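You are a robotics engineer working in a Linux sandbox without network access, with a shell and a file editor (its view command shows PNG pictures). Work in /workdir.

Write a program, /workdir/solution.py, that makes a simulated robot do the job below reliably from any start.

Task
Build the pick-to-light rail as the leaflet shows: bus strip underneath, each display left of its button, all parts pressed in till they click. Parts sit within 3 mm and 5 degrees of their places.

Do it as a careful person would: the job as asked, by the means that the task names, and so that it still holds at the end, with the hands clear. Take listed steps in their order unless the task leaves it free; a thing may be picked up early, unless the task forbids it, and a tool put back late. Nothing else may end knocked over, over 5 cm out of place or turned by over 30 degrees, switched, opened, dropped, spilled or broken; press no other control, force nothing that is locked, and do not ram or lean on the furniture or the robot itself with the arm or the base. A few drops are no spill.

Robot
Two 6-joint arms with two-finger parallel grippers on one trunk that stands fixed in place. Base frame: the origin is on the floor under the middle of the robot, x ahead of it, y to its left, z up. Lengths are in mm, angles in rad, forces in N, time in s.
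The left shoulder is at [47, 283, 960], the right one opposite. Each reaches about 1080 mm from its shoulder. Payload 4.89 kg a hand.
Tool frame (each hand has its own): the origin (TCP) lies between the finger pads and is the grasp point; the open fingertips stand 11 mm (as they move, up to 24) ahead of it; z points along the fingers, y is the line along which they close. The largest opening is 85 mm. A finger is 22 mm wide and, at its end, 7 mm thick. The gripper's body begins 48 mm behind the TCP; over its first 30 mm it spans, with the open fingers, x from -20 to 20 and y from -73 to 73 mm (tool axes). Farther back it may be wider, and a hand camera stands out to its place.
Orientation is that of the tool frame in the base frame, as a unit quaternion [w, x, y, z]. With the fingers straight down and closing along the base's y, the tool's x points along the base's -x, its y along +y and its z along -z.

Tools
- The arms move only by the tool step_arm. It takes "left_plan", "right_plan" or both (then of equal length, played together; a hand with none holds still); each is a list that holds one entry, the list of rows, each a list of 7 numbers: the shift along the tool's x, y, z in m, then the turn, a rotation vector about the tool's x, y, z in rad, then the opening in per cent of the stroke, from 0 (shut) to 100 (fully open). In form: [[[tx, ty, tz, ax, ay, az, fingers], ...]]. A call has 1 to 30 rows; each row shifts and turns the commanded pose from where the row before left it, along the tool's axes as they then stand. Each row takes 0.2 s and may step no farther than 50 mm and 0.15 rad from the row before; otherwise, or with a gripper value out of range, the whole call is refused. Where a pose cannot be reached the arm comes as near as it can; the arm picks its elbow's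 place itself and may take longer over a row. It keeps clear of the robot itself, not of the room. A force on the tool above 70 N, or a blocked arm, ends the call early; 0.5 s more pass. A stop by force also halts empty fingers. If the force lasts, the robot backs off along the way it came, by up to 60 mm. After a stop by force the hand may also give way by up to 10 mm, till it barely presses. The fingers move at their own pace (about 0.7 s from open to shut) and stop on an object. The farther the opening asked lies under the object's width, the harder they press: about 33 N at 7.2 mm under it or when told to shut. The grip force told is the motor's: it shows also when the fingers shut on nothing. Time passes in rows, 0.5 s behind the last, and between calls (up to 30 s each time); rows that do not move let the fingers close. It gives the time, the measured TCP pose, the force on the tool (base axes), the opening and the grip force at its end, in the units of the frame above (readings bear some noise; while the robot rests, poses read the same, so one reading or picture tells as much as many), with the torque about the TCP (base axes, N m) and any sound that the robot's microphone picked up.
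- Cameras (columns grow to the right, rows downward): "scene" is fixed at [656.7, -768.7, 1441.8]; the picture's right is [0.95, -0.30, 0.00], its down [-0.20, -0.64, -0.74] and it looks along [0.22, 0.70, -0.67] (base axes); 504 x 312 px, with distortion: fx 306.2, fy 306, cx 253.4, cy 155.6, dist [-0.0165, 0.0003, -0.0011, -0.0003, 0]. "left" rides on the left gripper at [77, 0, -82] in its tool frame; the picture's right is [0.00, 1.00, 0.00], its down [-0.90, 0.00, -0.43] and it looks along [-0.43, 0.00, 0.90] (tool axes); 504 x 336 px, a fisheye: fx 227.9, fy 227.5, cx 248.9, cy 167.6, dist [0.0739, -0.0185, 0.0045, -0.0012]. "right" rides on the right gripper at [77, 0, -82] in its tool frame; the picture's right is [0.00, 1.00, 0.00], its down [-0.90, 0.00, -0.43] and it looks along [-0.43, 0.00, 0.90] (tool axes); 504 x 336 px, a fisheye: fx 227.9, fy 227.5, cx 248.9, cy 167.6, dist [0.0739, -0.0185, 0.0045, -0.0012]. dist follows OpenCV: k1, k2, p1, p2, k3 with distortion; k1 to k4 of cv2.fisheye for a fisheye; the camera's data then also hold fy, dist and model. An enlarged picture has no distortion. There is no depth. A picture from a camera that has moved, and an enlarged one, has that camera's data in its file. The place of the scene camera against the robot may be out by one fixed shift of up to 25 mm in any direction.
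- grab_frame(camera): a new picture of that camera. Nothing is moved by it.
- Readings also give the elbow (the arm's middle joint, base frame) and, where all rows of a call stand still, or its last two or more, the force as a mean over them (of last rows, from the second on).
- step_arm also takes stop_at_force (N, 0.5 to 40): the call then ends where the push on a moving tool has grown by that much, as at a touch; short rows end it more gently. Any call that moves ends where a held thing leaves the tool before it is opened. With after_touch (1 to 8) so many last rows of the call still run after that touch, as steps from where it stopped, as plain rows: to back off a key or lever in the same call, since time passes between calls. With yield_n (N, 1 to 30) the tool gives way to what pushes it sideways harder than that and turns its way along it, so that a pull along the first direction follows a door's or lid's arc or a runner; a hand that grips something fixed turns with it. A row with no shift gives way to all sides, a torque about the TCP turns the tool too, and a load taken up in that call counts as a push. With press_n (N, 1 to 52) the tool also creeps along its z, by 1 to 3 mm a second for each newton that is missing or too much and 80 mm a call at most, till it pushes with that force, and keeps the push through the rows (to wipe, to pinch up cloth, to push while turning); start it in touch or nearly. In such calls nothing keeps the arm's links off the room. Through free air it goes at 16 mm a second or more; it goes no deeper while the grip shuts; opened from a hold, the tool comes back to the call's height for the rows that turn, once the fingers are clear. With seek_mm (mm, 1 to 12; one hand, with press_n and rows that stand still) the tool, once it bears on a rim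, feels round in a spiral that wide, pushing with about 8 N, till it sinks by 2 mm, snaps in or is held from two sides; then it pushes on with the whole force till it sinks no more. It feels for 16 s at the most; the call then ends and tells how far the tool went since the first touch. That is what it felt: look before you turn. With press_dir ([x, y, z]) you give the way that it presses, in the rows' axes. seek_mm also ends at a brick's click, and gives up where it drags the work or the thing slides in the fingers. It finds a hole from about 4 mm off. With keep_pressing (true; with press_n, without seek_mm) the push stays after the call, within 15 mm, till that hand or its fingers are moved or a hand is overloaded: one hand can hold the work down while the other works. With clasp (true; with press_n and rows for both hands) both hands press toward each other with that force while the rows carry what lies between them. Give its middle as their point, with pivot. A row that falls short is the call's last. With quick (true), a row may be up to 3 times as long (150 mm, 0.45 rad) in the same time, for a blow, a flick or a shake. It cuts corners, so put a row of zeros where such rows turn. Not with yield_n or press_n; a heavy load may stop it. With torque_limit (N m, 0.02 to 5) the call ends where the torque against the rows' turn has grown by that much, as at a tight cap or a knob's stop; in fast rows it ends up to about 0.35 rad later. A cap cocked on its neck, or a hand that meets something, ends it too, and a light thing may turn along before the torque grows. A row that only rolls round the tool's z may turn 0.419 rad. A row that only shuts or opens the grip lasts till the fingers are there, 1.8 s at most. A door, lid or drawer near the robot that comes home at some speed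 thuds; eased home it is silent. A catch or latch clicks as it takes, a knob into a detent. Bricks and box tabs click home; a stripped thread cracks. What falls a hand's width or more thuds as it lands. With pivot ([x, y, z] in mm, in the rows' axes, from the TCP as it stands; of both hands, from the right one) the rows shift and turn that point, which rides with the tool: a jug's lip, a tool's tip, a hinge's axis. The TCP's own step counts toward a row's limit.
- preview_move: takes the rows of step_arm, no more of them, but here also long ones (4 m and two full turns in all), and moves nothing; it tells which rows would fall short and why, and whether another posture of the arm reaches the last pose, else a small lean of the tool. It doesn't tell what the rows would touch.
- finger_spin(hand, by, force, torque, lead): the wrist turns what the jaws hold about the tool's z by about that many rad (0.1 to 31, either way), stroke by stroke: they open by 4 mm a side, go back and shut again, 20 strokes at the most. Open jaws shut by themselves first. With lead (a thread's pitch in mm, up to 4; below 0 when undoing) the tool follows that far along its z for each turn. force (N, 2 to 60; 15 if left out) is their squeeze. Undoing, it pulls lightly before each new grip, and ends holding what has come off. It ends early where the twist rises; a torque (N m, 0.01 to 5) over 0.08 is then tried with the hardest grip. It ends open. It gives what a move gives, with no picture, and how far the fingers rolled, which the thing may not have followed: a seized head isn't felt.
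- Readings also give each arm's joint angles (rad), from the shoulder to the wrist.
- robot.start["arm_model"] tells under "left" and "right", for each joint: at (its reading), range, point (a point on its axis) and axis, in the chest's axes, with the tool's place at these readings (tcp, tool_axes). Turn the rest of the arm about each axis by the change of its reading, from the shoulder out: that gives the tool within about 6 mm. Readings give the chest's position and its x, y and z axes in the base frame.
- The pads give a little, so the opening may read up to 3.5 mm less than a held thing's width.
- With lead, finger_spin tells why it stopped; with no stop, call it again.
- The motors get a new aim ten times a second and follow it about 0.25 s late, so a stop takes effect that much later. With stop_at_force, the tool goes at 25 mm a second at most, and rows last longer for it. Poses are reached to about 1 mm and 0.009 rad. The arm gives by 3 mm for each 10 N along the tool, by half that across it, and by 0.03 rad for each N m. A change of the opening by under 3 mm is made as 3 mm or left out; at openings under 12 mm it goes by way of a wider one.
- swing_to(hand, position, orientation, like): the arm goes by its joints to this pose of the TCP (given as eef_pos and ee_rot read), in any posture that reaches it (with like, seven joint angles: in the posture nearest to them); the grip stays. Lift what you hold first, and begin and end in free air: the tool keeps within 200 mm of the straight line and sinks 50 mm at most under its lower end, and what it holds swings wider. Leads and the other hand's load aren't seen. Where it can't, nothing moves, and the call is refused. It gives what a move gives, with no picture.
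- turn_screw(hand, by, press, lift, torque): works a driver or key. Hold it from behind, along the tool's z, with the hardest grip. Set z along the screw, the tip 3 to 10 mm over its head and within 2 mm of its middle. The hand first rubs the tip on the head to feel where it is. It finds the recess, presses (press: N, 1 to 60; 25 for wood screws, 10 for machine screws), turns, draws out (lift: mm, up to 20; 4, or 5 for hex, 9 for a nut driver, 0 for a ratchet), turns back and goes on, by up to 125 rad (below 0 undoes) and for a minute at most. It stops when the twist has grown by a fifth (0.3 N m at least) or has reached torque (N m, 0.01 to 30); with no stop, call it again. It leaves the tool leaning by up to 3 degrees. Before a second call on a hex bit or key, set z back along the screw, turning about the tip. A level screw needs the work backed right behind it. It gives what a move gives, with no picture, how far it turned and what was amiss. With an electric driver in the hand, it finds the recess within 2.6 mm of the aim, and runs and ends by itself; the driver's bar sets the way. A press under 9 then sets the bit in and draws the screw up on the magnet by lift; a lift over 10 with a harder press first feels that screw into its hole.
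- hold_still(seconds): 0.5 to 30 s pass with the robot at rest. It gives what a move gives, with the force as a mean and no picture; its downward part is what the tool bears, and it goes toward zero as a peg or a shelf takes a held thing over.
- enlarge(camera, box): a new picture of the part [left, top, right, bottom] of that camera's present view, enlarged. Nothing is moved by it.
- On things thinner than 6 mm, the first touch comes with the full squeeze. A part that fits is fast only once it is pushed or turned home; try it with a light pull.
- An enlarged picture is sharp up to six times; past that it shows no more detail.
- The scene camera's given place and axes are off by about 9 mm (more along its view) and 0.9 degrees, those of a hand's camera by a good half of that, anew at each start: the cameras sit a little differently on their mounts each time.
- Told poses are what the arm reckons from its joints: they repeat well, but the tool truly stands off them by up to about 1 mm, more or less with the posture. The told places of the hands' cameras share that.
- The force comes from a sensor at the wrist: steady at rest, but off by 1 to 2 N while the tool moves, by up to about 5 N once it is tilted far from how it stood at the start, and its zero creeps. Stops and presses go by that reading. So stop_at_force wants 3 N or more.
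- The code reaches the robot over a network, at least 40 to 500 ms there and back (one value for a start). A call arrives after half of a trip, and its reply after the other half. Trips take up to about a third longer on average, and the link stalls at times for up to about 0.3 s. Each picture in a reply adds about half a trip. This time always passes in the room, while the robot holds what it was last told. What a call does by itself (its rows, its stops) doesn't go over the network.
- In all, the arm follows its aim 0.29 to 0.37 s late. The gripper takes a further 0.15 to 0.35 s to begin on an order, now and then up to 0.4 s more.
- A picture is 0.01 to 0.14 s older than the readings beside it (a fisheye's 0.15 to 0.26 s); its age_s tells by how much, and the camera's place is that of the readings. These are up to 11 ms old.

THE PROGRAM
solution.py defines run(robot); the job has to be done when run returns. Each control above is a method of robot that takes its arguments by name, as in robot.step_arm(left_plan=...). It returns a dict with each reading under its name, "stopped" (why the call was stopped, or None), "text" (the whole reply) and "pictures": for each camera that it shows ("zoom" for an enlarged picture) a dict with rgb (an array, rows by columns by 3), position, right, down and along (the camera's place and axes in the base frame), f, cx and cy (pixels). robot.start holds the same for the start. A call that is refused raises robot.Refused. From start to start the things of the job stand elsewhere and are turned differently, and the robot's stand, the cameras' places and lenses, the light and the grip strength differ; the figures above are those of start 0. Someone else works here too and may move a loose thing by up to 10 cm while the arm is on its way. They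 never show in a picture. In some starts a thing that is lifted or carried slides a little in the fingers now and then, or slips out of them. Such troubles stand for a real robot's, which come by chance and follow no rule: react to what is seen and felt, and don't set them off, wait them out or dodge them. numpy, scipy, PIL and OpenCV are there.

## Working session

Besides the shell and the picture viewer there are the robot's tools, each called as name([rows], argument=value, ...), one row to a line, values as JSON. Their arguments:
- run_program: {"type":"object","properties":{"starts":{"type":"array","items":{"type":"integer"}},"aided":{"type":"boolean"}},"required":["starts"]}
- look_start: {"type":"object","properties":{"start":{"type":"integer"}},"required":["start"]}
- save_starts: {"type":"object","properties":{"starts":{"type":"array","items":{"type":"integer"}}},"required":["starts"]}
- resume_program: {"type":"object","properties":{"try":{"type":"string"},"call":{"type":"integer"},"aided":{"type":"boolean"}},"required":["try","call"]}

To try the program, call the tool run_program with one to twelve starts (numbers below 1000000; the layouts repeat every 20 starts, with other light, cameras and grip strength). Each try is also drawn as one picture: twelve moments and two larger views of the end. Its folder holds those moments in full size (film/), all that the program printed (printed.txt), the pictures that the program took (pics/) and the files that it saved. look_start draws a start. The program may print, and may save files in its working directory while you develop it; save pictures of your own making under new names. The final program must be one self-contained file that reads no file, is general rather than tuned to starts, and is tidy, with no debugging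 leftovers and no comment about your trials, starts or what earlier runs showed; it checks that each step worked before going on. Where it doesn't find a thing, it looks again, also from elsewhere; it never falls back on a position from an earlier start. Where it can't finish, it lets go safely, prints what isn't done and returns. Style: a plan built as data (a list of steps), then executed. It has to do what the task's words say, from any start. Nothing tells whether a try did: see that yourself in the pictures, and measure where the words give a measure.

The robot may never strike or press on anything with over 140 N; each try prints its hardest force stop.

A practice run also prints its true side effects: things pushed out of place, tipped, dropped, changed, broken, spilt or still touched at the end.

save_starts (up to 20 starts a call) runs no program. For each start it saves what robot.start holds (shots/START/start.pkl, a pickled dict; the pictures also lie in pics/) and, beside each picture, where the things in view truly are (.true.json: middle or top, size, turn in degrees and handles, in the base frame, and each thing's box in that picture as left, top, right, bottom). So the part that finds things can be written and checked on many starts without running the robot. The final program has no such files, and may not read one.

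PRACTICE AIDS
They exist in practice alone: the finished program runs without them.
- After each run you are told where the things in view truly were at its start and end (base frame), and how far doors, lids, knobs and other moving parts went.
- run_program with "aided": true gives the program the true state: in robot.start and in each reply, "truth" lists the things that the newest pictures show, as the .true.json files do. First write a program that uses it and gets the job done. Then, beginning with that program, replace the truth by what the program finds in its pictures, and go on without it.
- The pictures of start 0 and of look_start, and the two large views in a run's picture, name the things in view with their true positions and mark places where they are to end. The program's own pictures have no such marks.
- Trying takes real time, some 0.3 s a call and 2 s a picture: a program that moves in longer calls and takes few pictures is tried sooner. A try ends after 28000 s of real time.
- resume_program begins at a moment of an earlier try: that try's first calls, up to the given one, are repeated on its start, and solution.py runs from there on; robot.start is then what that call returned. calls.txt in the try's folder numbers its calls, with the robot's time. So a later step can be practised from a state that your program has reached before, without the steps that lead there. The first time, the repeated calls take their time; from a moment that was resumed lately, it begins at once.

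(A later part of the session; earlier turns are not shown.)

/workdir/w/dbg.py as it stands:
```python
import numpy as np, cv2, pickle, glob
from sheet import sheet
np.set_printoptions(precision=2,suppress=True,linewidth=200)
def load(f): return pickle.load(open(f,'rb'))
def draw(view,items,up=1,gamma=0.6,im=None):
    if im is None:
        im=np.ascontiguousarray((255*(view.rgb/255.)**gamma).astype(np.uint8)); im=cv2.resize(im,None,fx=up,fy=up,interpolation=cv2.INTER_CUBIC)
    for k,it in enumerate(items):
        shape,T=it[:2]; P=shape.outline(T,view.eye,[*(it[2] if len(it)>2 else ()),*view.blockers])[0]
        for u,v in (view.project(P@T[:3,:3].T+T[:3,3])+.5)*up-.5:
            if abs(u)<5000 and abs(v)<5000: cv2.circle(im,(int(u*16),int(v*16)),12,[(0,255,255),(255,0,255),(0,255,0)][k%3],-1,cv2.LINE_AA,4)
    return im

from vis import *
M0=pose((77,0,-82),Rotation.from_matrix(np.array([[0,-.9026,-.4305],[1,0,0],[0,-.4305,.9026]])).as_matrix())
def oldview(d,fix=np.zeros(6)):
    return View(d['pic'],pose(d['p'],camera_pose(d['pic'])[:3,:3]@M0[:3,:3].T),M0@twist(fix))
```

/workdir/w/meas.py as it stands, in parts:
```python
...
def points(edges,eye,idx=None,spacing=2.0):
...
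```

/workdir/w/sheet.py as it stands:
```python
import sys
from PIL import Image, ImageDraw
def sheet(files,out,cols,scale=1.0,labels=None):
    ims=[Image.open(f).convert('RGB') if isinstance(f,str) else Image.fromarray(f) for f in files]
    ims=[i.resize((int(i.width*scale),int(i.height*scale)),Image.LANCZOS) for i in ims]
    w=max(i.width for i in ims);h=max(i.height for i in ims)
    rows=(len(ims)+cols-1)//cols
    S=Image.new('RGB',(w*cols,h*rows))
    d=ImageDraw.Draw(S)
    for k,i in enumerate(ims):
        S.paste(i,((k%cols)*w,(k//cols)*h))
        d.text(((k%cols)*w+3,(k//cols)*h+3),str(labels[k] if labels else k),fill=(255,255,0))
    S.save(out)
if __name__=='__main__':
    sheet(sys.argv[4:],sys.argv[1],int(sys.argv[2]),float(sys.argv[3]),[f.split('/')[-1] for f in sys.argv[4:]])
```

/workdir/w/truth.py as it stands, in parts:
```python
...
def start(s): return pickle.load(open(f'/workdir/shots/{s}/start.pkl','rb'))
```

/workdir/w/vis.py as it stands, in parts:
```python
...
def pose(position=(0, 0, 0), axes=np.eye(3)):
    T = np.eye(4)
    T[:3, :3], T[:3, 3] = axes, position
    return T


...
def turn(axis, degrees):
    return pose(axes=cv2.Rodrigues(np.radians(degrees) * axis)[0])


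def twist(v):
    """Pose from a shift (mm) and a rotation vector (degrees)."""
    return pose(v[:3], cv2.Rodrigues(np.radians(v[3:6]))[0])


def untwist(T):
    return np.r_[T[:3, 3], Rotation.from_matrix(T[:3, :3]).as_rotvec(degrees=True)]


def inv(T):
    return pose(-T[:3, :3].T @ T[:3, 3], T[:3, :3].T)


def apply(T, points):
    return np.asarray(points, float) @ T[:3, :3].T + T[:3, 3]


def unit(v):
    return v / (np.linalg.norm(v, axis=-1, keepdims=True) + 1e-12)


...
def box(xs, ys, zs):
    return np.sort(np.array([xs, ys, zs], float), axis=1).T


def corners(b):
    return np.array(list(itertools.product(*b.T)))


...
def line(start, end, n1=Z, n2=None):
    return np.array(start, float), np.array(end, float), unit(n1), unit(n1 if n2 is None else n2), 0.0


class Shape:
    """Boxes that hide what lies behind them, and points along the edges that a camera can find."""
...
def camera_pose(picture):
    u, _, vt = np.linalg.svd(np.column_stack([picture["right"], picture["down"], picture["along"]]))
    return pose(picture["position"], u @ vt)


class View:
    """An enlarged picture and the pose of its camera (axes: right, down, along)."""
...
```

View /workdir/w/a.png

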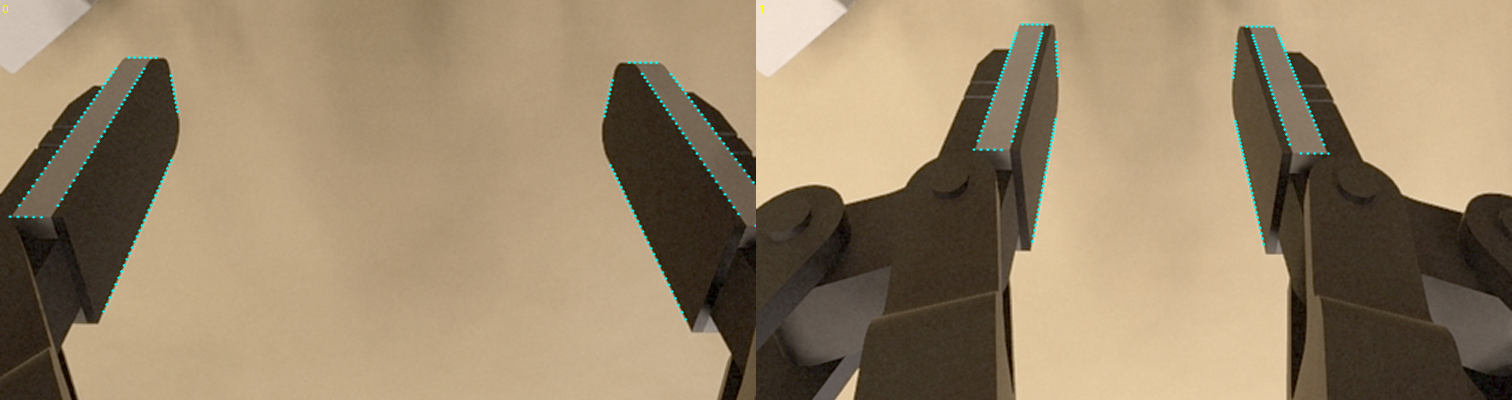

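```bash
cd /workdir/w
cat > t.py <<'E'
from dbg import *
st=load('/workdir/shots/19/start.pkl')['pictures']['left']
K=np.array([[st['f'],0,st['cx']],[0,st['fy'],st['cy']],[0,0,1]])
for f,b in(('008_start19/f85.pkl',[130,140,370,335]),('008_start19/cleft00.pkl',[179,98,319,238])):
    p=load('/workdir/runs/'+f)['pic']
    print('got',-p['cx']/p['f'],(504-p['cx'])/p['f'],-p['cy']/p['f'],(504-p['cy'])/p['f'])
    l,t,r,bb=b; pts=np.array([[l,t],[r,t],[l,bb],[r,bb],[l,(t+bb)/2],[r,(t+bb)/2],[(l+r)/2,t],[(l+r)/2,bb]],float)
    print(np.round(cv2.fisheye.undistortPoints(pts[None],K,st['dist'])[0].T,3))
for s in range(20):
    d=load(f'/workdir/shots/{s}/start.pkl'); o=[]
    for side in('left','right'):
        q=d[side+'_ee_rot']; tl=pose(d[side+'_eef_pos'],Rotation.from_quat([*q[1:],q[0]]).as_matrix()); o+=list(untwist(inv(M0)@inv(tl)@camera_pose(d['pictures'][side])))
    p=d['pictures']['left']
    if s<8: print(s,np.array(o),p['f'],p['cx'],p['cy'],p['dist'][0])
E
python3 t.py
```

```text
got -0.6744312026002167 0.69068255687974 -0.2703141928494041 1.0947995666305526
[[-0.56  0.58 -0.68  0.69 -0.58  0.59  0.01  0.01]
 [-0.13 -0.13  0.95  0.95  0.34  0.34 -0.12  0.86]]
got -0.3185852090032154 0.3296463022508039 -0.31717041800643087 0.3310610932475884
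[[-0.32  0.32 -0.32  0.32 -0.31  0.32  0.    0.  ]
 [-0.32 -0.32  0.33  0.33  0.    0.   -0.31  0.32]]
0 [-0.7  -0.22  0.45 -0.    0.02  0.02 -0.06 -0.43  0.68 -0.05  0.    0.02] 227.9 248.9 167.6 0.0739
1 [ 0.2  -0.71  0.55 -0.08 -0.08  0.01  0.1  -0.3   0.86 -0.01 -0.06  0.  ] 227.9 248.9 167.6 0.0739
2 [ 0.05  0.15  0.85 -0.05  0.02 -0.08 -0.46  0.02  4.27 -0.03  0.01 -0.  ] 227.9 248.9 167.6 0.0739
3 [-0.35  0.19  0.76 -0.03  0.02 -0.06  0.1  -0.52  0.64 -0.09 -0.02 -0.02] 227.9 248.9 167.6 0.0739
4 [ 0.5   0.15  0.62  0.06  0.07  0.05 -0.3  -0.12  0.49  0.04  0.11 -0.01] 227.9 248.9 167.6 0.0739
5 [-0.5   0.47  1.11 -0.03  0.03  0.03 -0.2  -0.52  0.48 -0.05  0.08  0.06] 227.9 248.9 167.6 0.0739
6 [ 0.35 -0.49  0.48 -0.04  0.09  0.02  0.4  -0.29  0.92 -0.14  0.13  0.04] 227.9 248.9 167.6 0.0739
7 [ 0.35 -0.57  0.5  -0.14 -0.03 -0.1   0.25  0.19  0.92 -0.08 -0.07 -0.11] 227.9 248.9 167.6 0.0739
```

```bash
cd /workdir/w; cat > shapes.py <<'E'


# ---------------------------------------------------------------- the kit
# Frames: x along the rail, away from the channel's arrow; z up from the underside.

TABLE = 740.0
WIDTH, FOOT, LEDGE, WALL = 40.0, 8.3, 10.0, 18.0
HALF_RAIL, HALF_STRIP, GROOVE_FLOOR = 245.5, 227.5, 3.0
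LAYOUT = ["cap", "long display", "narrow cover", "short display", "strip", "wide cover", "button",
          "narrow cover", "short display", "wide cover", "button", "lamp", "cap"]
LENGTH = {"cap": 15, "long display": 83, "short display": 57, "button": 37, "lamp": 45,
          "narrow cover": 20, "wide cover": 30, "strip": 29}
RIBS = np.cumsum([0] + [LENGTH[kind] + 1 for kind in LAYOUT]) - 244.0
POCKETS = (RIBS[:-1] + RIBS[1:]) / 2


def channel_shape():
    boxes, edges = [], []
    slopes = [unit(np.array([2.0 * q, 0, 1.3])) for q in (-1, 1)]
    for s in (-1, 1):
        boxes += [box((-HALF_RAIL, HALF_RAIL), (18 * s, 20 * s), (0, WALL - 0.05)),
                  box((-HALF_RAIL, HALF_RAIL), (17 * s, 20 * s), (0, 16))]
        edges += [line((-HALF_RAIL, y * s, WALL), (HALF_RAIL, y * s, WALL)) for y in (17.95, 20)]
        edges += [line((a + 2, 7.95 * s, LEDGE), (b - 2, 7.95 * s, LEDGE)) for a, b in zip(RIBS, RIBS[1:])]
        for x in RIBS:
            boxes.append(box((x - 1.25, x + 1.25), (8 * s, 17 * s), (0, 15)))
            edges.append(line((x, 8 * s, 17), (x, 17 * s, 17), *slopes))
            for q, slope in zip((-1, 1), slopes):
                side = x + 1.3 * q
                edges += [line((side, 8 * s, 15), (side, 17 * s, 15), q * X, slope),
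                          line((side, 8 * s, LEDGE), (side, 17 * s, LEDGE), q * X)]
    return Shape(boxes, edges)


def finger_reach(opening):
    """How far the fingertips stand ahead of the grasp point."""
    return np.sqrt(55.5 ** 2 - (opening / 2 - 6.5) ** 2) - 31.3


def pad_shape(opening):
    boxes, edges = [], []
    tip, half, rounding = finger_reach(opening), 10.9, 4.7
    root = tip - 37.2
    for s in (-1, 1):
        y = s * (opening / 2 - 0.1)
        boxes.append(box((0.1 - half, half - 0.1), (y + 0.05 * s, y + 6.5 * s), (root, tip - rounding)))
        edges += [line((-half, y, root), (-half, y, tip - rounding), -s * Y),
                  line((rounding - half, y, tip), (half - rounding, y, tip), -s * Y),
                  line((half, y + s, root), (half, y + 8 * s, root), X),
                  (np.array([half, y - 0.5 * s, tip]), np.array([half, y + 8 * s, tip]), X, Z, rounding)]
        edges += [line((half, y + d * s, root), (half, y + d * s, tip - rounding), X) for d in (1.55, 6.6)]
    return Shape(boxes, edges, spacing=1.0)


def finger_boxes(opening):
    tip, y = finger_reach(opening), opening / 2
    return [b for s in (-1, 1) for b in (box((-11.5, 11.5), (s * (y - 0.3), s * (y + 7.5)), (tip - 40, tip + 0.3)),
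                                         box((-11.5, 11.5), (s * y, s * (y + 14)), (tip - 45, tip - 8)),
                                         box((-20, 20), (s * (y - 2), s * (y + 36)), (-60, tip - 36)))]
E
cat > arm.py <<'E'


# ---------------------------------------------------------------- one arm

DOWN = pose(axes=np.diag([-1.0, 1.0, -1.0]))
STROKE = 85.0


def hand_pose(position, yaw=0.0, pitch=0.0):
    """Fingers down, turned by yaw; a positive pitch raises the camera."""
    return pose(position) @ turn(Z, yaw) @ turn(Y, pitch) @ DOWN


class Arm:
    UPPER, FORE, OFFSET, WRIST, TOOL = 425.0, 392.0, 134.0, 100.0, 242.0

    def __init__(self, robot, side):
        self.robot, self.side, self.sign = robot, side, 1 if side == "left" else -1
        self.base = np.add(robot.start["chest position"], robot.start["arm_model"][side]["point"][0])
        self.lens = robot.start["pictures"][side]
        self.read(robot.start)
        self.aim, self.grip = self.tool, STROKE
        self.told_mount = self.mount = inv(self.tool) @ camera_pose(self.lens)

    def read(self, reply):
        w, *xyz = reply[self.side + "_ee_rot"]
        self.tool = pose(reply[self.side + "_eef_pos"], Rotation.from_quat([*xyz, w]).as_matrix())
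        self.opening, self.force = reply[self.side + "_opening"], np.array(reply[self.side + "_force"])
        self.stopped, self.text = reply["stopped"], reply["text"]

    def posture(self, T):
        """Stretch from shoulder to wrist (mm), the wrist's height, the arm's bearing and the last joint's angle."""
        z = T[:3, 2]
        w = T[:3, 3] - self.TOOL * z - self.base
        bearing = np.arctan2(w[1], w[0]) + self.sign * np.arcsin(min(1.0, self.OFFSET / np.hypot(w[0], w[1])))
        c, s = np.cos(bearing), np.sin(bearing)
        link = unit(np.array([-z[2] * c, -z[2] * s, z[0] * c + z[1] * s]))
        wrist = w - self.WRIST * link
        roll = np.arctan2(T[:3, 1] @ link, -T[:3, 0] @ link)
        return np.hypot(wrist[0] * c + wrist[1] * s, wrist[2]), wrist[2] + self.base[2], np.degrees(bearing), np.degrees(roll)

    def reaches(self, T, spare=8.0):
        stretch, height, _, roll = self.posture(T)
        return 300 < stretch < self.UPPER + self.FORE - spare and height > TABLE + 95 and abs(roll) < 173 - spare / 2

    def path(self, poses, step=45.0, start=None):
        """Straight lines through the poses, turning the way round that the last joint allows."""
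        here, out = self.aim if start is None else start, []
        for goal in poses:
            a, b = (Rotation.from_matrix((T @ DOWN)[:3, :3]).as_euler("ZYX", degrees=True) for T in (here, goal))
            (*_, bearing0, roll0), (*_, bearing1, roll1) = self.posture(here), self.posture(goal)
            b[0] += 360 * round((a[0] + bearing1 - bearing0 - roll1 + roll0 - b[0]) / 360)
            way = goal[:3, 3] - here[:3, 3]
            count = int(max(np.linalg.norm(way) / step, np.linalg.norm(b - a) / 7.0)) + 1
            shares = np.arange(1, count + 1)[:, None] / count
            axes = Rotation.from_euler("ZYX", a + shares * (b - a), degrees=True).as_matrix()
            out += [pose(p, R) @ DOWN for p, R in zip(here[:3, 3] + shares * way, axes)]
            here = goal
        return out

    def follow(self, path, **options):
        """Send the poses as rows. False if the motion was stopped."""
        for first in range(0, len(path), 30):
            rows = []
            for T in path[first:first + 30]:
                step = untwist(inv(self.aim) @ T)
                rows.append([*(step[:3] / 1000).tolist(), *np.radians(step[3:]).tolist(), 100 * self.grip / STROKE])
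                self.aim = T
            self.read(self.robot.step_arm(**{self.side + "_plan": [rows]}, **options))
            miss = untwist(inv(self.aim) @ self.tool)
            lost = self.stopped or "press_n" in options or np.abs(miss).max() > 3
            self.aim = self.tool if lost else self.aim @ twist(0.4 * miss)
            if self.stopped:
                return False
        return True

    def move(self, *poses, step=45.0, **options):
        return self.follow(self.path(poses, step) + [poses[-1]], **options)

    def look(self, points):
        """An enlarged picture that takes in the given points."""
        local = apply(inv(self.tool @ self.mount), points)
        flat = local[:, :2] / np.maximum(local[:, 2:], 1.0)
        middle, half = (flat.min(0) + flat.max(0)) / 2, max(np.ptp(flat, axis=0).max() / 2, 0.17)
        lens = self.lens
        matrix = np.array([[lens["f"], 0, lens["cx"]], [0, lens["fy"], lens["cy"]], [0, 0, 1]])
        window = middle + half * np.array([[[-1, -0.2], [1, -0.2], [-1, 0.2], [1, 0.2]]])
        pixels = cv2.fisheye.distortPoints(window, matrix, np.asarray(lens["dist"], float))[0]
        size = np.array(lens["rgb"].shape[1::-1])
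        low = np.clip(pixels.min(0), 0, size - 12)
        high = np.clip(pixels.max(0), low + 12, size)
        reply = self.robot.enlarge(camera=self.side, box=[int(round(v)) for v in (*low, *high)])
        picture = reply["pictures"]["zoom"]
        tool = pose(self.tool[:3, 3], camera_pose(picture)[:3, :3] @ self.told_mount[:3, :3].T)
        view = View(picture, tool, self.mount)
        view.blockers = [(tool, finger_boxes(self.opening))]
        return view
E
cat > rec.py <<'E'


# ---- dev recording
import pickle as _pk
_n=[0]
_look=Arm.look
def _rec_look(self,points):
    import sys
    e=self.robot.enlarge; got={}
    class P:
        def __getattr__(s,k): return getattr(rob,k)
        def enlarge(s,**kw):
            r=e(**kw); got.update(r); got['box']=kw['box']; return r
    rob=self.robot; self.robot=P()
    try: v=_look(self,points)
    finally: self.robot=rob
    f=sys._getframe(1); tag=f.f_code.co_name
    if tag.startswith('<'): tag=f.f_back.f_code.co_name
    _pk.dump(dict(pic=got['pictures']['zoom'],tool=v.tool,eef=self.tool,mount=self.mount,told=self.told_mount,side=self.side,o=self.opening,tag=tag,box=got['box'],truth=got.get('truth')),open(f'v{_n[0]:03d}.pkl','wb'))
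    v.n=_n[0]; _n[0]+=1
    return v
Arm.look=_rec_look
E
cat > e1.py <<'E'
def square(x,y,half,z=TABLE): return corners(box((x-half,x+half),(y-half,y+half),(z,z)))
def run(robot):
    import time
    arms=[Arm(robot,s) for s in('left','right')]
    park=lambda a:a.move(hand_pose((480,560*a.sign,1040)))
    park(arms[1])
    for a in arms:
        s=a.sign
        for y in(110,330,550):
            a.move(hand_pose((820,s*y,1040),-90*s))
            if y==550: a.look(apply(a.tool,corners(box((-11,11),(-54,54),(-26,12)))))
            for x in(730,940): a.look(square(x,s*y,160))
        park(a)
E
cat vis.py shapes.py arm.py rec.py e1.py > ../solution.py; cat > t.py <<'E'
exec(open('../solution.py').read())
from dbg import load
class R: start=load('../shots/0/start.pkl')
a=Arm(R,'left')
print(a.posture(a.tool),np.degrees(.093)); print(a.posture(pose([781.8,64.1,852])@turn(Z,160)@DOWN@turn(Y,25.5)),np.degrees(-3.081))
for T in a.path([hand_pose((700,300,900),170),hand_pose((700,300,900),-160)])[::8]: print(np.round(a.posture(T)))
print(apply(hand_pose((0,0,0),0,30),[77,0,-82]))
E
python3 t.py
```

```text
(np.float64(601.6180322573061), np.float64(1228.2), np.float64(-5.335996571903186), np.float64(-5.335996571903186)) 5.328507494716656
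(np.float64(601.8308209832575), np.float64(1027.4530004806493), np.float64(-16.16770630087952), np.float64(-176.54007246243967)) -176.52829667980663
[ 600. 1225.   -5.  -12.]
[ 587. 1197.   -3.  -64.]
[ 576. 1170.   -1. -116.]
[ 567. 1142.    1. -169.]
[ 567. 1142.    1. -114.]
[ 567. 1142.    1.  -59.]
[ 567. 1142.    1.   -4.]
[ 567. 1142.    1.   51.]
[ 567. 1142.    1.  106.]
[ 567. 1142.    1.  161.]
[-25.68   0.   109.51]
```

```bash
cd /workdir; ls; ls w; cat w/vis.py
```

```text
pics
runs
shots
solution.py
start0
w
a.png
arm.py
b.png
bundle.py
dbg.py
e1.py
fix19.pkl
lib0.py
meas.py
rec.py
s0.png
s1.png
shapes.py
sheet.py
t.py
truth.py
vis.py
import itertools

import cv2
import numpy as np
from scipy.ndimage import gaussian_filter1d, maximum_filter1d
from scipy.optimize import least_squares
from scipy.spatial.transform import Rotation

X, Y, Z = np.eye(3)


# ---------------------------------------------------------------- poses

def pose(position=(0, 0, 0), axes=np.eye(3)):
    T = np.eye(4)
    T[:3, :3], T[:3, 3] = axes, position
    return T


def shift(x=0.0, y=0.0, z=0.0):
    return pose((x, y, z))


def turn(axis, degrees):
    return pose(axes=cv2.Rodrigues(np.radians(degrees) * axis)[0])


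def twist(v):
    """Pose from a shift (mm) and a rotation vector (degrees)."""
    return pose(v[:3], cv2.Rodrigues(np.radians(v[3:6]))[0])


def untwist(T):
    return np.r_[T[:3, 3], Rotation.from_matrix(T[:3, :3]).as_rotvec(degrees=True)]


def inv(T):
    return pose(-T[:3, :3].T @ T[:3, 3], T[:3, :3].T)


def apply(T, points):
    return np.asarray(points, float) @ T[:3, :3].T + T[:3, 3]


def unit(v):
    return v / (np.linalg.norm(v, axis=-1, keepdims=True) + 1e-12)


def heading(v):
    return np.degrees(np.arctan2(v[1], v[0]))


# ---------------------------------------------------------------- shapes

def box(xs, ys, zs):
    return np.sort(np.array([xs, ys, zs], float), axis=1).T


def corners(b):
    return np.array(list(itertools.product(*b.T)))


def box_edges(b, radius=0.0, skip=()):
    """Edges (start, end, face normal, face normal, rounding) of a box, but for those of some faces."""
    edges = []
    for k, (si, sj) in itertools.product(range(3), itertools.product((0, 1), repeat=2)):
        i, j = [n for n in range(3) if n != k]
        normals = np.eye(3)[i] * (2 * si - 1), np.eye(3)[j] * (2 * sj - 1)
        if not any(n @ s > 0.5 for n in normals for s in skip):
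            ends = b.copy()
            ends[:, i], ends[:, j] = b[si, i], b[sj, j]
            edges.append((*ends, *normals, radius))
    return edges


def line(start, end, n1=Z, n2=None):
    return np.array(start, float), np.array(end, float), unit(n1), unit(n1 if n2 is None else n2), 0.0


class Shape:
    """Boxes that hide what lies behind them, and points along the edges that a camera can find."""

    def __init__(self, boxes, edges, spacing=2.0):
        self.boxes = boxes
        rows = []
        for a, b, n1, n2, radius in edges:
            length = np.linalg.norm(b - a)
            count = int(max(length - 3.5, 0) / max(spacing, length / 120)) + 1
            for s in np.linspace(1.75, length - 1.75, count) if count > 1 else [length / 2]:
                rows.append([*(a + (b - a) * s / length), *unit(b - a), *n1, *n2, radius])
        self.points, self.tangents, self.n1, self.n2, self.radius = np.split(np.array(rows), [3, 6, 9, 12], axis=1)

    def outline(self, T, eye, blockers=()):
        """Edge points and their directions, in the shape's frame, that are seen from the eye."""
        local_eye = apply(inv(T), eye)
        sight = unit(local_eye - self.points)
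        front1, front2 = (sight * self.n1).sum(1) > 0.03, (sight * self.n2).sum(1) > 0.03
        marked = (self.radius[:, 0] > 0) | ((self.n1 * self.n2).sum(1) > 0.99)
        seen = np.where(marked, front1 | front2, front1 ^ front2) & ~hidden(self.points, local_eye, self.boxes)
        for frame, boxes in blockers:
            local = inv(frame)
            seen &= ~hidden(apply(local @ T, self.points), apply(local, eye), boxes)
        corner = self.n1 + self.n2
        bulge = unit(np.cross(self.tangents, sight))
        bulge *= np.sign((bulge * corner).sum(1, keepdims=True))
        bulge[front1 & front2] = unit(corner)[front1 & front2]
        return (self.points + self.radius * (bulge - corner))[seen], self.tangents[seen]


def hidden(points, eye, boxes):
    way = eye - points
    way[np.abs(way) < 1e-6] = 1e-6
    out = np.zeros(len(points), bool)
    for low, high in boxes:
        a, b = (low - points) / way, (high - points) / way
        out |= np.maximum(a, b).min(1) > np.maximum(np.minimum(a, b).max(1), 0) + 0.001
    return out


# ---------------------------------------------------------------- fitting shapes to pictures

def camera_pose(picture):
    u, _, vt = np.linalg.svd(np.column_stack([picture["right"], picture["down"], picture["along"]]))
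    return pose(picture["position"], u @ vt)


class View:
    """An enlarged picture and the pose of its camera (axes: right, down, along)."""

    def __init__(self, picture, tool, mount):
        self.tool, self.pose = tool, tool @ mount
        self.rgb = np.asarray(picture["rgb"], np.float32)
        self.f, self.centre = picture["f"], np.array([picture["cx"], picture["cy"]])
        self.blockers = []

    @property
    def eye(self):
        return self.pose[:3, 3]

    def project(self, points, camera=None):
        q = apply(inv(self.pose if camera is None else camera), points)
        return self.centre + self.f * q[..., :2] / np.maximum(q[..., 2:], 1.0)

    def on_plane(self, pixels, height):
        pixels = np.asarray(pixels, float)
        rays = np.concatenate([(pixels - self.centre) / self.f, np.ones_like(pixels[..., :1])], -1) @ self.pose[:3, :3].T
        return self.eye + rays * (height - self.eye[2]) / np.minimum(rays[..., 2:], -1e-3)

    def shows(self, points, margin=4):
        uv = self.project(points)
        return np.all((uv > margin) & (uv < np.array(self.rgb.shape[1::-1]) - 1 - margin), axis=-1)

    def sample(self, pixels):
        flat = np.clip(pixels, -9, 9999).astype(np.float32).reshape(len(pixels), -1, 2)
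        return cv2.remap(self.rgb, flat[..., 0], flat[..., 1], cv2.INTER_LINEAR,
                         borderMode=cv2.BORDER_REPLICATE).reshape(*pixels.shape[:-1], 3)


class Scan:
    """Contrast across each visible edge point of a shape, out to `reach` mm either side."""
    STEP = 0.5

    def __init__(self, view, shape, T, reach, blockers=()):
        points, tangents = shape.outline(T, view.eye, [*blockers, *view.blockers])
        inside = view.shows(apply(T, points))
        self.view, self.points = view, points[inside]
        if not len(self.points):
            return
        world = apply(T, self.points)
        self.pixels = view.project(world)
        along = view.project(apply(T, self.points + tangents[inside])) - self.pixels
        self.normals = unit(along)[:, ::-1] * (-1, 1)
        self.scale = float(np.median(view.f / ((world - view.eye) @ view.pose[:3, 2])))
        self.reach = max(reach * self.scale, 1.5)
        half = int((self.reach + 3) / self.STEP)
        self.offsets = np.arange(-half, half + 1) * self.STEP
        grid = (self.pixels[:, None, None] + self.offsets[:, None, None] * self.normals[:, None, None]
                + np.linspace(-0.8, 0.8, 5)[:, None] * along[:, None, None])
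        slope = gaussian_filter1d(view.sample(grid).mean(2), 1.8, axis=1, order=1) / self.STEP
        self.contrast = np.linalg.norm(slope, axis=2)

    def moved(self, T, camera=None):
        """How far each point has moved across its edge, in pixels, with the shape at T."""
        return ((self.view.project(apply(T, self.points), camera) - self.pixels) * self.normals).sum(1)

    def strength(self):
        c = self.contrast
        crest = c >= maximum_filter1d(c, 5, axis=1)
        return crest * c ** 2 / (c ** 2 + 5.0 ** 2)

    def pick(self):
        """Take the best edge near each point."""
        c, rows = self.contrast, np.arange(len(self.points))
        merit = self.strength() * (np.abs(self.offsets) <= self.reach) * np.exp(-(self.offsets / self.reach) ** 2)
        k = np.clip(merit.argmax(1), 1, len(self.offsets) - 2)
        bend = np.minimum(c[rows, k - 1] - 2 * c[rows, k] + c[rows, k + 1], -1e-6)
        self.found = self.offsets[k] + self.STEP * np.clip((c[rows, k - 1] - c[rows, k + 1]) / (2 * bend), -1, 1)
        self.weight = np.sqrt(self.strength()[rows, k]) * (merit[rows, k] > 0.05)
        return self

    def errors(self, T, camera=None):
        return (self.moved(T, camera) - self.found) * self.weight


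def scans(views, shape, T, reach, blockers=()):
    return [s for s in (Scan(v, shape, T, reach, blockers) for v in views) if len(s.points)]


def vote(views, shape, T, spans, step, blockers=()):
    """Grid search round T for the pose whose edges meet most contrast. spans: (twist direction, range) each."""
    lever = max(np.linalg.norm(np.array(shape.boxes), axis=2).max(), 1.0)
    reach = sum(span * (np.linalg.norm(d[:3]) + np.radians(np.linalg.norm(d[3:])) * lever) for d, span in spans)
    found = scans(views, shape, T, min(reach, 25.0), blockers)
    if not found:
        return T
    rates = [np.column_stack([s.moved(T @ twist(d * 0.1)) * 10 for d, _ in spans]) for s in found]
    mm_per_unit = np.max([np.percentile(np.abs(r), 90, axis=0) / s.scale for s, r in zip(found, rates)], axis=0)
    counts = [int(min(np.ceil(span * rate / step), 20)) for (_, span), rate in zip(spans, mm_per_unit)]
    grid = np.array(list(itertools.product(*[np.arange(-n, n + 1) * span / max(n, 1)
                                             for n, (_, span) in zip(counts, spans)])), np.float32)
    score = np.zeros(len(grid))
    for s, rate in zip(found, rates):
        keep = np.arange(0, len(rate), len(rate) // 300 + 1)
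        width = max(0.5 * step * s.scale / s.STEP, 1.5)
        strength = np.minimum(gaussian_filter1d(s.strength()[keep], width, axis=1) * width * 2.5, 1)
        index = np.rint(grid @ rate[keep].T.astype(np.float32) / s.STEP).astype(np.int32) + len(s.offsets) // 2
        score += strength[np.arange(len(keep)), np.clip(index, 0, len(s.offsets) - 1)].sum(1) * len(rate) / len(keep)
    score *= 1 - 0.02 * ((grid / [span for _, span in spans]) ** 2).sum(1)
    return T @ twist(grid[score.argmax()] @ np.array([d for d, _ in spans]))


def solve(errors, spread, start=None):
    """Robust least squares for parameters that are expected within `spread` of zero."""
    x = np.zeros(len(spread)) if start is None else start.copy()
    for _ in range(4):
        e = errors(x)
        J = np.column_stack([(errors(x + 0.01 * d) - e) / 0.01 for d in np.eye(len(x))])
        w = 0.25 / (1 + (e / 0.7) ** 2)
        prior = 1 / np.square(spread)
        x -= np.linalg.solve(J.T @ (J * w[:, None]) + np.diag(prior), J.T @ (w * e) + prior * x)
    return x


def refine(views, shape, T, spread, blockers=(), reaches=(1.0, 0.6, 0.4), frame=None):
    """Fit T to the nearest edges. spread: the play (mm, degrees) along and about the axes of `frame`.
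    Returns the pose and the share of the shape's visible edges that was found."""
    frame = T if frame is None else frame
    x, spread = np.zeros(6), np.maximum(spread, 1e-4)

    def placed(v):
        return frame @ twist(v) @ inv(frame) @ T

    for reach in reaches:
        found = [s.pick() for s in scans(views, shape, placed(x), reach, blockers)]
        if not found:
            return T, 0.0
        x = solve(lambda v: np.concatenate([s.errors(placed(v)) for s in found]), spread, x)
    hits = np.concatenate([(np.abs(s.moved(placed(x)) - s.found) < max(0.25 * s.scale, 1.0)) & (s.weight > 0.35)
                           for s in found])
    return placed(x), float(hits.mean()) * min(len(hits) / 20, 1)
```

```bash
cd /workdir; cat w/shapes.py; cat w/arm.py; cat w/rec.py; cat w/e1.py; cat w/dbg.py; cat w/sheet.py; cat w/truth.py
```

```text
# ---------------------------------------------------------------- the kit
# Frames: x along the rail, away from the channel's arrow; z up from the underside.

TABLE = 740.0
WIDTH, FOOT, LEDGE, WALL = 40.0, 8.3, 10.0, 18.0
HALF_RAIL, HALF_STRIP, GROOVE_FLOOR = 245.5, 227.5, 3.0
LAYOUT = ["cap", "long display", "narrow cover", "short display", "strip", "wide cover", "button",
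          "narrow cover", "short display", "wide cover", "button", "lamp", "cap"]
LENGTH = {"cap": 15, "long display": 83, "short display": 57, "button": 37, "lamp": 45,
          "narrow cover": 20, "wide cover": 30, "strip": 29}
RIBS = np.cumsum([0] + [LENGTH[kind] + 1 for kind in LAYOUT]) - 244.0
POCKETS = (RIBS[:-1] + RIBS[1:]) / 2


def channel_shape():
    boxes, edges = [], []
    slopes = [unit(np.array([2.0 * q, 0, 1.3])) for q in (-1, 1)]
    for s in (-1, 1):
        boxes += [box((-HALF_RAIL, HALF_RAIL), (18 * s, 20 * s), (0, WALL - 0.05)),
                  box((-HALF_RAIL, HALF_RAIL), (17 * s, 20 * s), (0, 16))]
        edges += [line((-HALF_RAIL, y * s, WALL), (HALF_RAIL, y * s, WALL)) for y in (17.95, 20)]
        edges += [line((a + 2, 7.95 * s, LEDGE), (b - 2, 7.95 * s, LEDGE)) for a, b in zip(RIBS, RIBS[1:])]
        for x in RIBS:
            boxes.append(box((x - 1.25, x + 1.25), (8 * s, 17 * s), (0, 15)))
            edges.append(line((x, 8 * s, 17), (x, 17 * s, 17), *slopes))
            for q, slope in zip((-1, 1), slopes):
                side = x + 1.3 * q
                edges += [line((side, 8 * s, 15), (side, 17 * s, 15), q * X, slope),
                          line((side, 8 * s, LEDGE), (side, 17 * s, LEDGE), q * X)]
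    return Shape(boxes, edges)


def finger_reach(opening):
    """How far the fingertips stand ahead of the grasp point."""
    return np.sqrt(55.5 ** 2 - (opening / 2 - 6.5) ** 2) - 31.3


def pad_shape(opening):
    boxes, edges = [], []
    tip, half, rounding = finger_reach(opening), 10.9, 4.7
    root = tip - 37.2
    for s in (-1, 1):
        y = s * (opening / 2 - 0.1)
        boxes.append(box((0.1 - half, half - 0.1), (y + 0.05 * s, y + 6.5 * s), (root, tip - rounding)))
        edges += [line((-half, y, root), (-half, y, tip - rounding), -s * Y),
                  line((rounding - half, y, tip), (half - rounding, y, tip), -s * Y),
                  line((half, y + s, root), (half, y + 8 * s, root), X),
                  (np.array([half, y - 0.5 * s, tip]), np.array([half, y + 8 * s, tip]), X, Z, rounding)]
        edges += [line((half, y + d * s, root), (half, y + d * s, tip - rounding), X) for d in (1.55, 6.6)]
    return Shape(boxes, edges, spacing=1.0)


def finger_boxes(opening):
    tip, y = finger_reach(opening), opening / 2
    return [b for s in (-1, 1) for b in (box((-11.5, 11.5), (s * (y - 0.3), s * (y + 7.5)), (tip - 40, tip + 0.3)),
                                         box((-11.5, 11.5), (s * y, s * (y + 14)), (tip - 45, tip - 8)),
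                                         box((-20, 20), (s * (y - 2), s * (y + 36)), (-60, tip - 36)))]


# ---------------------------------------------------------------- one arm

DOWN = pose(axes=np.diag([-1.0, 1.0, -1.0]))
STROKE = 85.0


def hand_pose(position, yaw=0.0, pitch=0.0):
    """Fingers down, turned by yaw; a positive pitch raises the camera."""
    return pose(position) @ turn(Z, yaw) @ turn(Y, pitch) @ DOWN


class Arm:
    UPPER, FORE, OFFSET, WRIST, TOOL = 425.0, 392.0, 134.0, 100.0, 242.0

    def __init__(self, robot, side):
        self.robot, self.side, self.sign = robot, side, 1 if side == "left" else -1
        self.base = np.add(robot.start["chest position"], robot.start["arm_model"][side]["point"][0])
        self.lens = robot.start["pictures"][side]
        self.read(robot.start)
        self.aim, self.grip = self.tool, STROKE
        self.told_mount = self.mount = inv(self.tool) @ camera_pose(self.lens)

    def read(self, reply):
        w, *xyz = reply[self.side + "_ee_rot"]
        self.tool = pose(reply[self.side + "_eef_pos"], Rotation.from_quat([*xyz, w]).as_matrix())
        self.opening, self.force = reply[self.side + "_opening"], np.array(reply[self.side + "_force"])
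        self.stopped, self.text = reply["stopped"], reply["text"]

    def posture(self, T):
        """Stretch from shoulder to wrist (mm), the wrist's height, the arm's bearing and the last joint's angle."""
        z = T[:3, 2]
        w = T[:3, 3] - self.TOOL * z - self.base
        bearing = np.arctan2(w[1], w[0]) + self.sign * np.arcsin(min(1.0, self.OFFSET / np.hypot(w[0], w[1])))
        c, s = np.cos(bearing), np.sin(bearing)
        link = unit(np.array([-z[2] * c, -z[2] * s, z[0] * c + z[1] * s]))
        wrist = w - self.WRIST * link
        roll = np.arctan2(T[:3, 1] @ link, -T[:3, 0] @ link)
        return np.hypot(wrist[0] * c + wrist[1] * s, wrist[2]), wrist[2] + self.base[2], np.degrees(bearing), np.degrees(roll)

    def reaches(self, T, spare=8.0):
        stretch, height, _, roll = self.posture(T)
        return 300 < stretch < self.UPPER + self.FORE - spare and height > TABLE + 95 and abs(roll) < 173 - spare / 2

    def path(self, poses, step=45.0, start=None):
        """Straight lines through the poses, turning the way round that the last joint allows."""
        here, out = self.aim if start is None else start, []
        for goal in poses:
            a, b = (Rotation.from_matrix((T @ DOWN)[:3, :3]).as_euler("ZYX", degrees=True) for T in (here, goal))
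            (*_, bearing0, roll0), (*_, bearing1, roll1) = self.posture(here), self.posture(goal)
            b[0] += 360 * round((a[0] + bearing1 - bearing0 - roll1 + roll0 - b[0]) / 360)
            way = goal[:3, 3] - here[:3, 3]
            count = int(max(np.linalg.norm(way) / step, np.linalg.norm(b - a) / 7.0)) + 1
            shares = np.arange(1, count + 1)[:, None] / count
            axes = Rotation.from_euler("ZYX", a + shares * (b - a), degrees=True).as_matrix()
            out += [pose(p, R) @ DOWN for p, R in zip(here[:3, 3] + shares * way, axes)]
            here = goal
        return out

    def follow(self, path, **options):
        """Send the poses as rows. False if the motion was stopped."""
        for first in range(0, len(path), 30):
            rows = []
            for T in path[first:first + 30]:
                step = untwist(inv(self.aim) @ T)
                rows.append([*(step[:3] / 1000).tolist(), *np.radians(step[3:]).tolist(), 100 * self.grip / STROKE])
                self.aim = T
            self.read(self.robot.step_arm(**{self.side + "_plan": [rows]}, **options))
            miss = untwist(inv(self.aim) @ self.tool)
            lost = self.stopped or "press_n" in options or np.abs(miss).max() > 3
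            self.aim = self.tool if lost else self.aim @ twist(0.4 * miss)
            if self.stopped:
                return False
        return True

    def move(self, *poses, step=45.0, **options):
        return self.follow(self.path(poses, step) + [poses[-1]], **options)

    def look(self, points):
        """An enlarged picture that takes in the given points."""
        local = apply(inv(self.tool @ self.mount), points)
        flat = local[:, :2] / np.maximum(local[:, 2:], 1.0)
        middle, half = (flat.min(0) + flat.max(0)) / 2, max(np.ptp(flat, axis=0).max() / 2, 0.17)
        lens = self.lens
        matrix = np.array([[lens["f"], 0, lens["cx"]], [0, lens["fy"], lens["cy"]], [0, 0, 1]])
        window = middle + half * np.array([[[-1, -0.2], [1, -0.2], [-1, 0.2], [1, 0.2]]])
        pixels = cv2.fisheye.distortPoints(window, matrix, np.asarray(lens["dist"], float))[0]
        size = np.array(lens["rgb"].shape[1::-1])
        low = np.clip(pixels.min(0), 0, size - 12)
        high = np.clip(pixels.max(0), low + 12, size)
        reply = self.robot.enlarge(camera=self.side, box=[int(round(v)) for v in (*low, *high)])
        picture = reply["pictures"]["zoom"]
        tool = pose(self.tool[:3, 3], camera_pose(picture)[:3, :3] @ self.told_mount[:3, :3].T)
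        view = View(picture, tool, self.mount)
        view.blockers = [(tool, finger_boxes(self.opening))]
        return view


# ---- dev recording
import pickle as _pk
_n=[0]
_look=Arm.look
def _rec_look(self,points):
    import sys
    e=self.robot.enlarge; got={}
    class P:
        def __getattr__(s,k): return getattr(rob,k)
        def enlarge(s,**kw):
            r=e(**kw); got.update(r); got['box']=kw['box']; return r
    rob=self.robot; self.robot=P()
    try: v=_look(self,points)
    finally: self.robot=rob
    f=sys._getframe(1); tag=f.f_code.co_name
    if tag.startswith('<'): tag=f.f_back.f_code.co_name
    _pk.dump(dict(pic=got['pictures']['zoom'],tool=v.tool,eef=self.tool,mount=self.mount,told=self.told_mount,side=self.side,o=self.opening,tag=tag,box=got['box'],truth=got.get('truth')),open(f'v{_n[0]:03d}.pkl','wb'))
    v.n=_n[0]; _n[0]+=1
    return v
Arm.look=_rec_look
def square(x,y,half,z=TABLE): return corners(box((x-half,x+half),(y-half,y+half),(z,z)))
def run(robot):
    import time
    arms=[Arm(robot,s) for s in('left','right')]
    park=lambda a:a.move(hand_pose((480,560*a.sign,1040)))
    park(arms[1])
    for a in arms:
        s=a.sign
        for y in(110,330,550):
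            a.move(hand_pose((820,s*y,1040),-90*s))
            if y==550: a.look(apply(a.tool,corners(box((-11,11),(-54,54),(-26,12)))))
            for x in(730,940): a.look(square(x,s*y,160))
        park(a)
import numpy as np, cv2, pickle, glob
from sheet import sheet
np.set_printoptions(precision=2,suppress=True,linewidth=200)
def load(f): return pickle.load(open(f,'rb'))
def draw(view,items,up=1,gamma=0.6,im=None):
    if im is None:
        im=np.ascontiguousarray((255*(view.rgb/255.)**gamma).astype(np.uint8)); im=cv2.resize(im,None,fx=up,fy=up,interpolation=cv2.INTER_CUBIC)
    for k,it in enumerate(items):
        shape,T=it[:2]; P=shape.outline(T,view.eye,[*(it[2] if len(it)>2 else ()),*view.blockers])[0]
        for u,v in (view.project(P@T[:3,:3].T+T[:3,3])+.5)*up-.5:
            if abs(u)<5000 and abs(v)<5000: cv2.circle(im,(int(u*16),int(v*16)),12,[(0,255,255),(255,0,255),(0,255,0)][k%3],-1,cv2.LINE_AA,4)
    return im

from vis import *
M0=pose((77,0,-82),Rotation.from_matrix(np.array([[0,-.9026,-.4305],[1,0,0],[0,-.4305,.9026]])).as_matrix())
def oldview(d,fix=np.zeros(6)):
    return View(d['pic'],pose(d['p'],camera_pose(d['pic'])[:3,:3]@M0[:3,:3].T),M0@twist(fix))
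import sys
from PIL import Image, ImageDraw
def sheet(files,out,cols,scale=1.0,labels=None):
    ims=[Image.open(f).convert('RGB') if isinstance(f,str) else Image.fromarray(f) for f in files]
    ims=[i.resize((int(i.width*scale),int(i.height*scale)),Image.LANCZOS) for i in ims]
    w=max(i.width for i in ims);h=max(i.height for i in ims)
    rows=(len(ims)+cols-1)//cols
    S=Image.new('RGB',(w*cols,h*rows))
    d=ImageDraw.Draw(S)
    for k,i in enumerate(ims):
        S.paste(i,((k%cols)*w,(k//cols)*h))
        d.text(((k%cols)*w+3,(k//cols)*h+3),str(labels[k] if labels else k),fill=(255,255,0))
    S.save(out)
if __name__=='__main__':
    sheet(sys.argv[4:],sys.argv[1],int(sys.argv[2]),float(sys.argv[3]),[f.split('/')[-1] for f in sys.argv[4:]])
import json,pickle
def layout(s):
    T={}
    for c in ['scene','left','right']:
        for t in json.load(open(f'/workdir/shots/{s}/pics/000_{c}.true.json'))['things']:
            T[(t['name'],tuple(t['centre']))]=t
    return list(T.values())
def start(s): return pickle.load(open(f'/workdir/shots/{s}/start.pkl','rb'))
```

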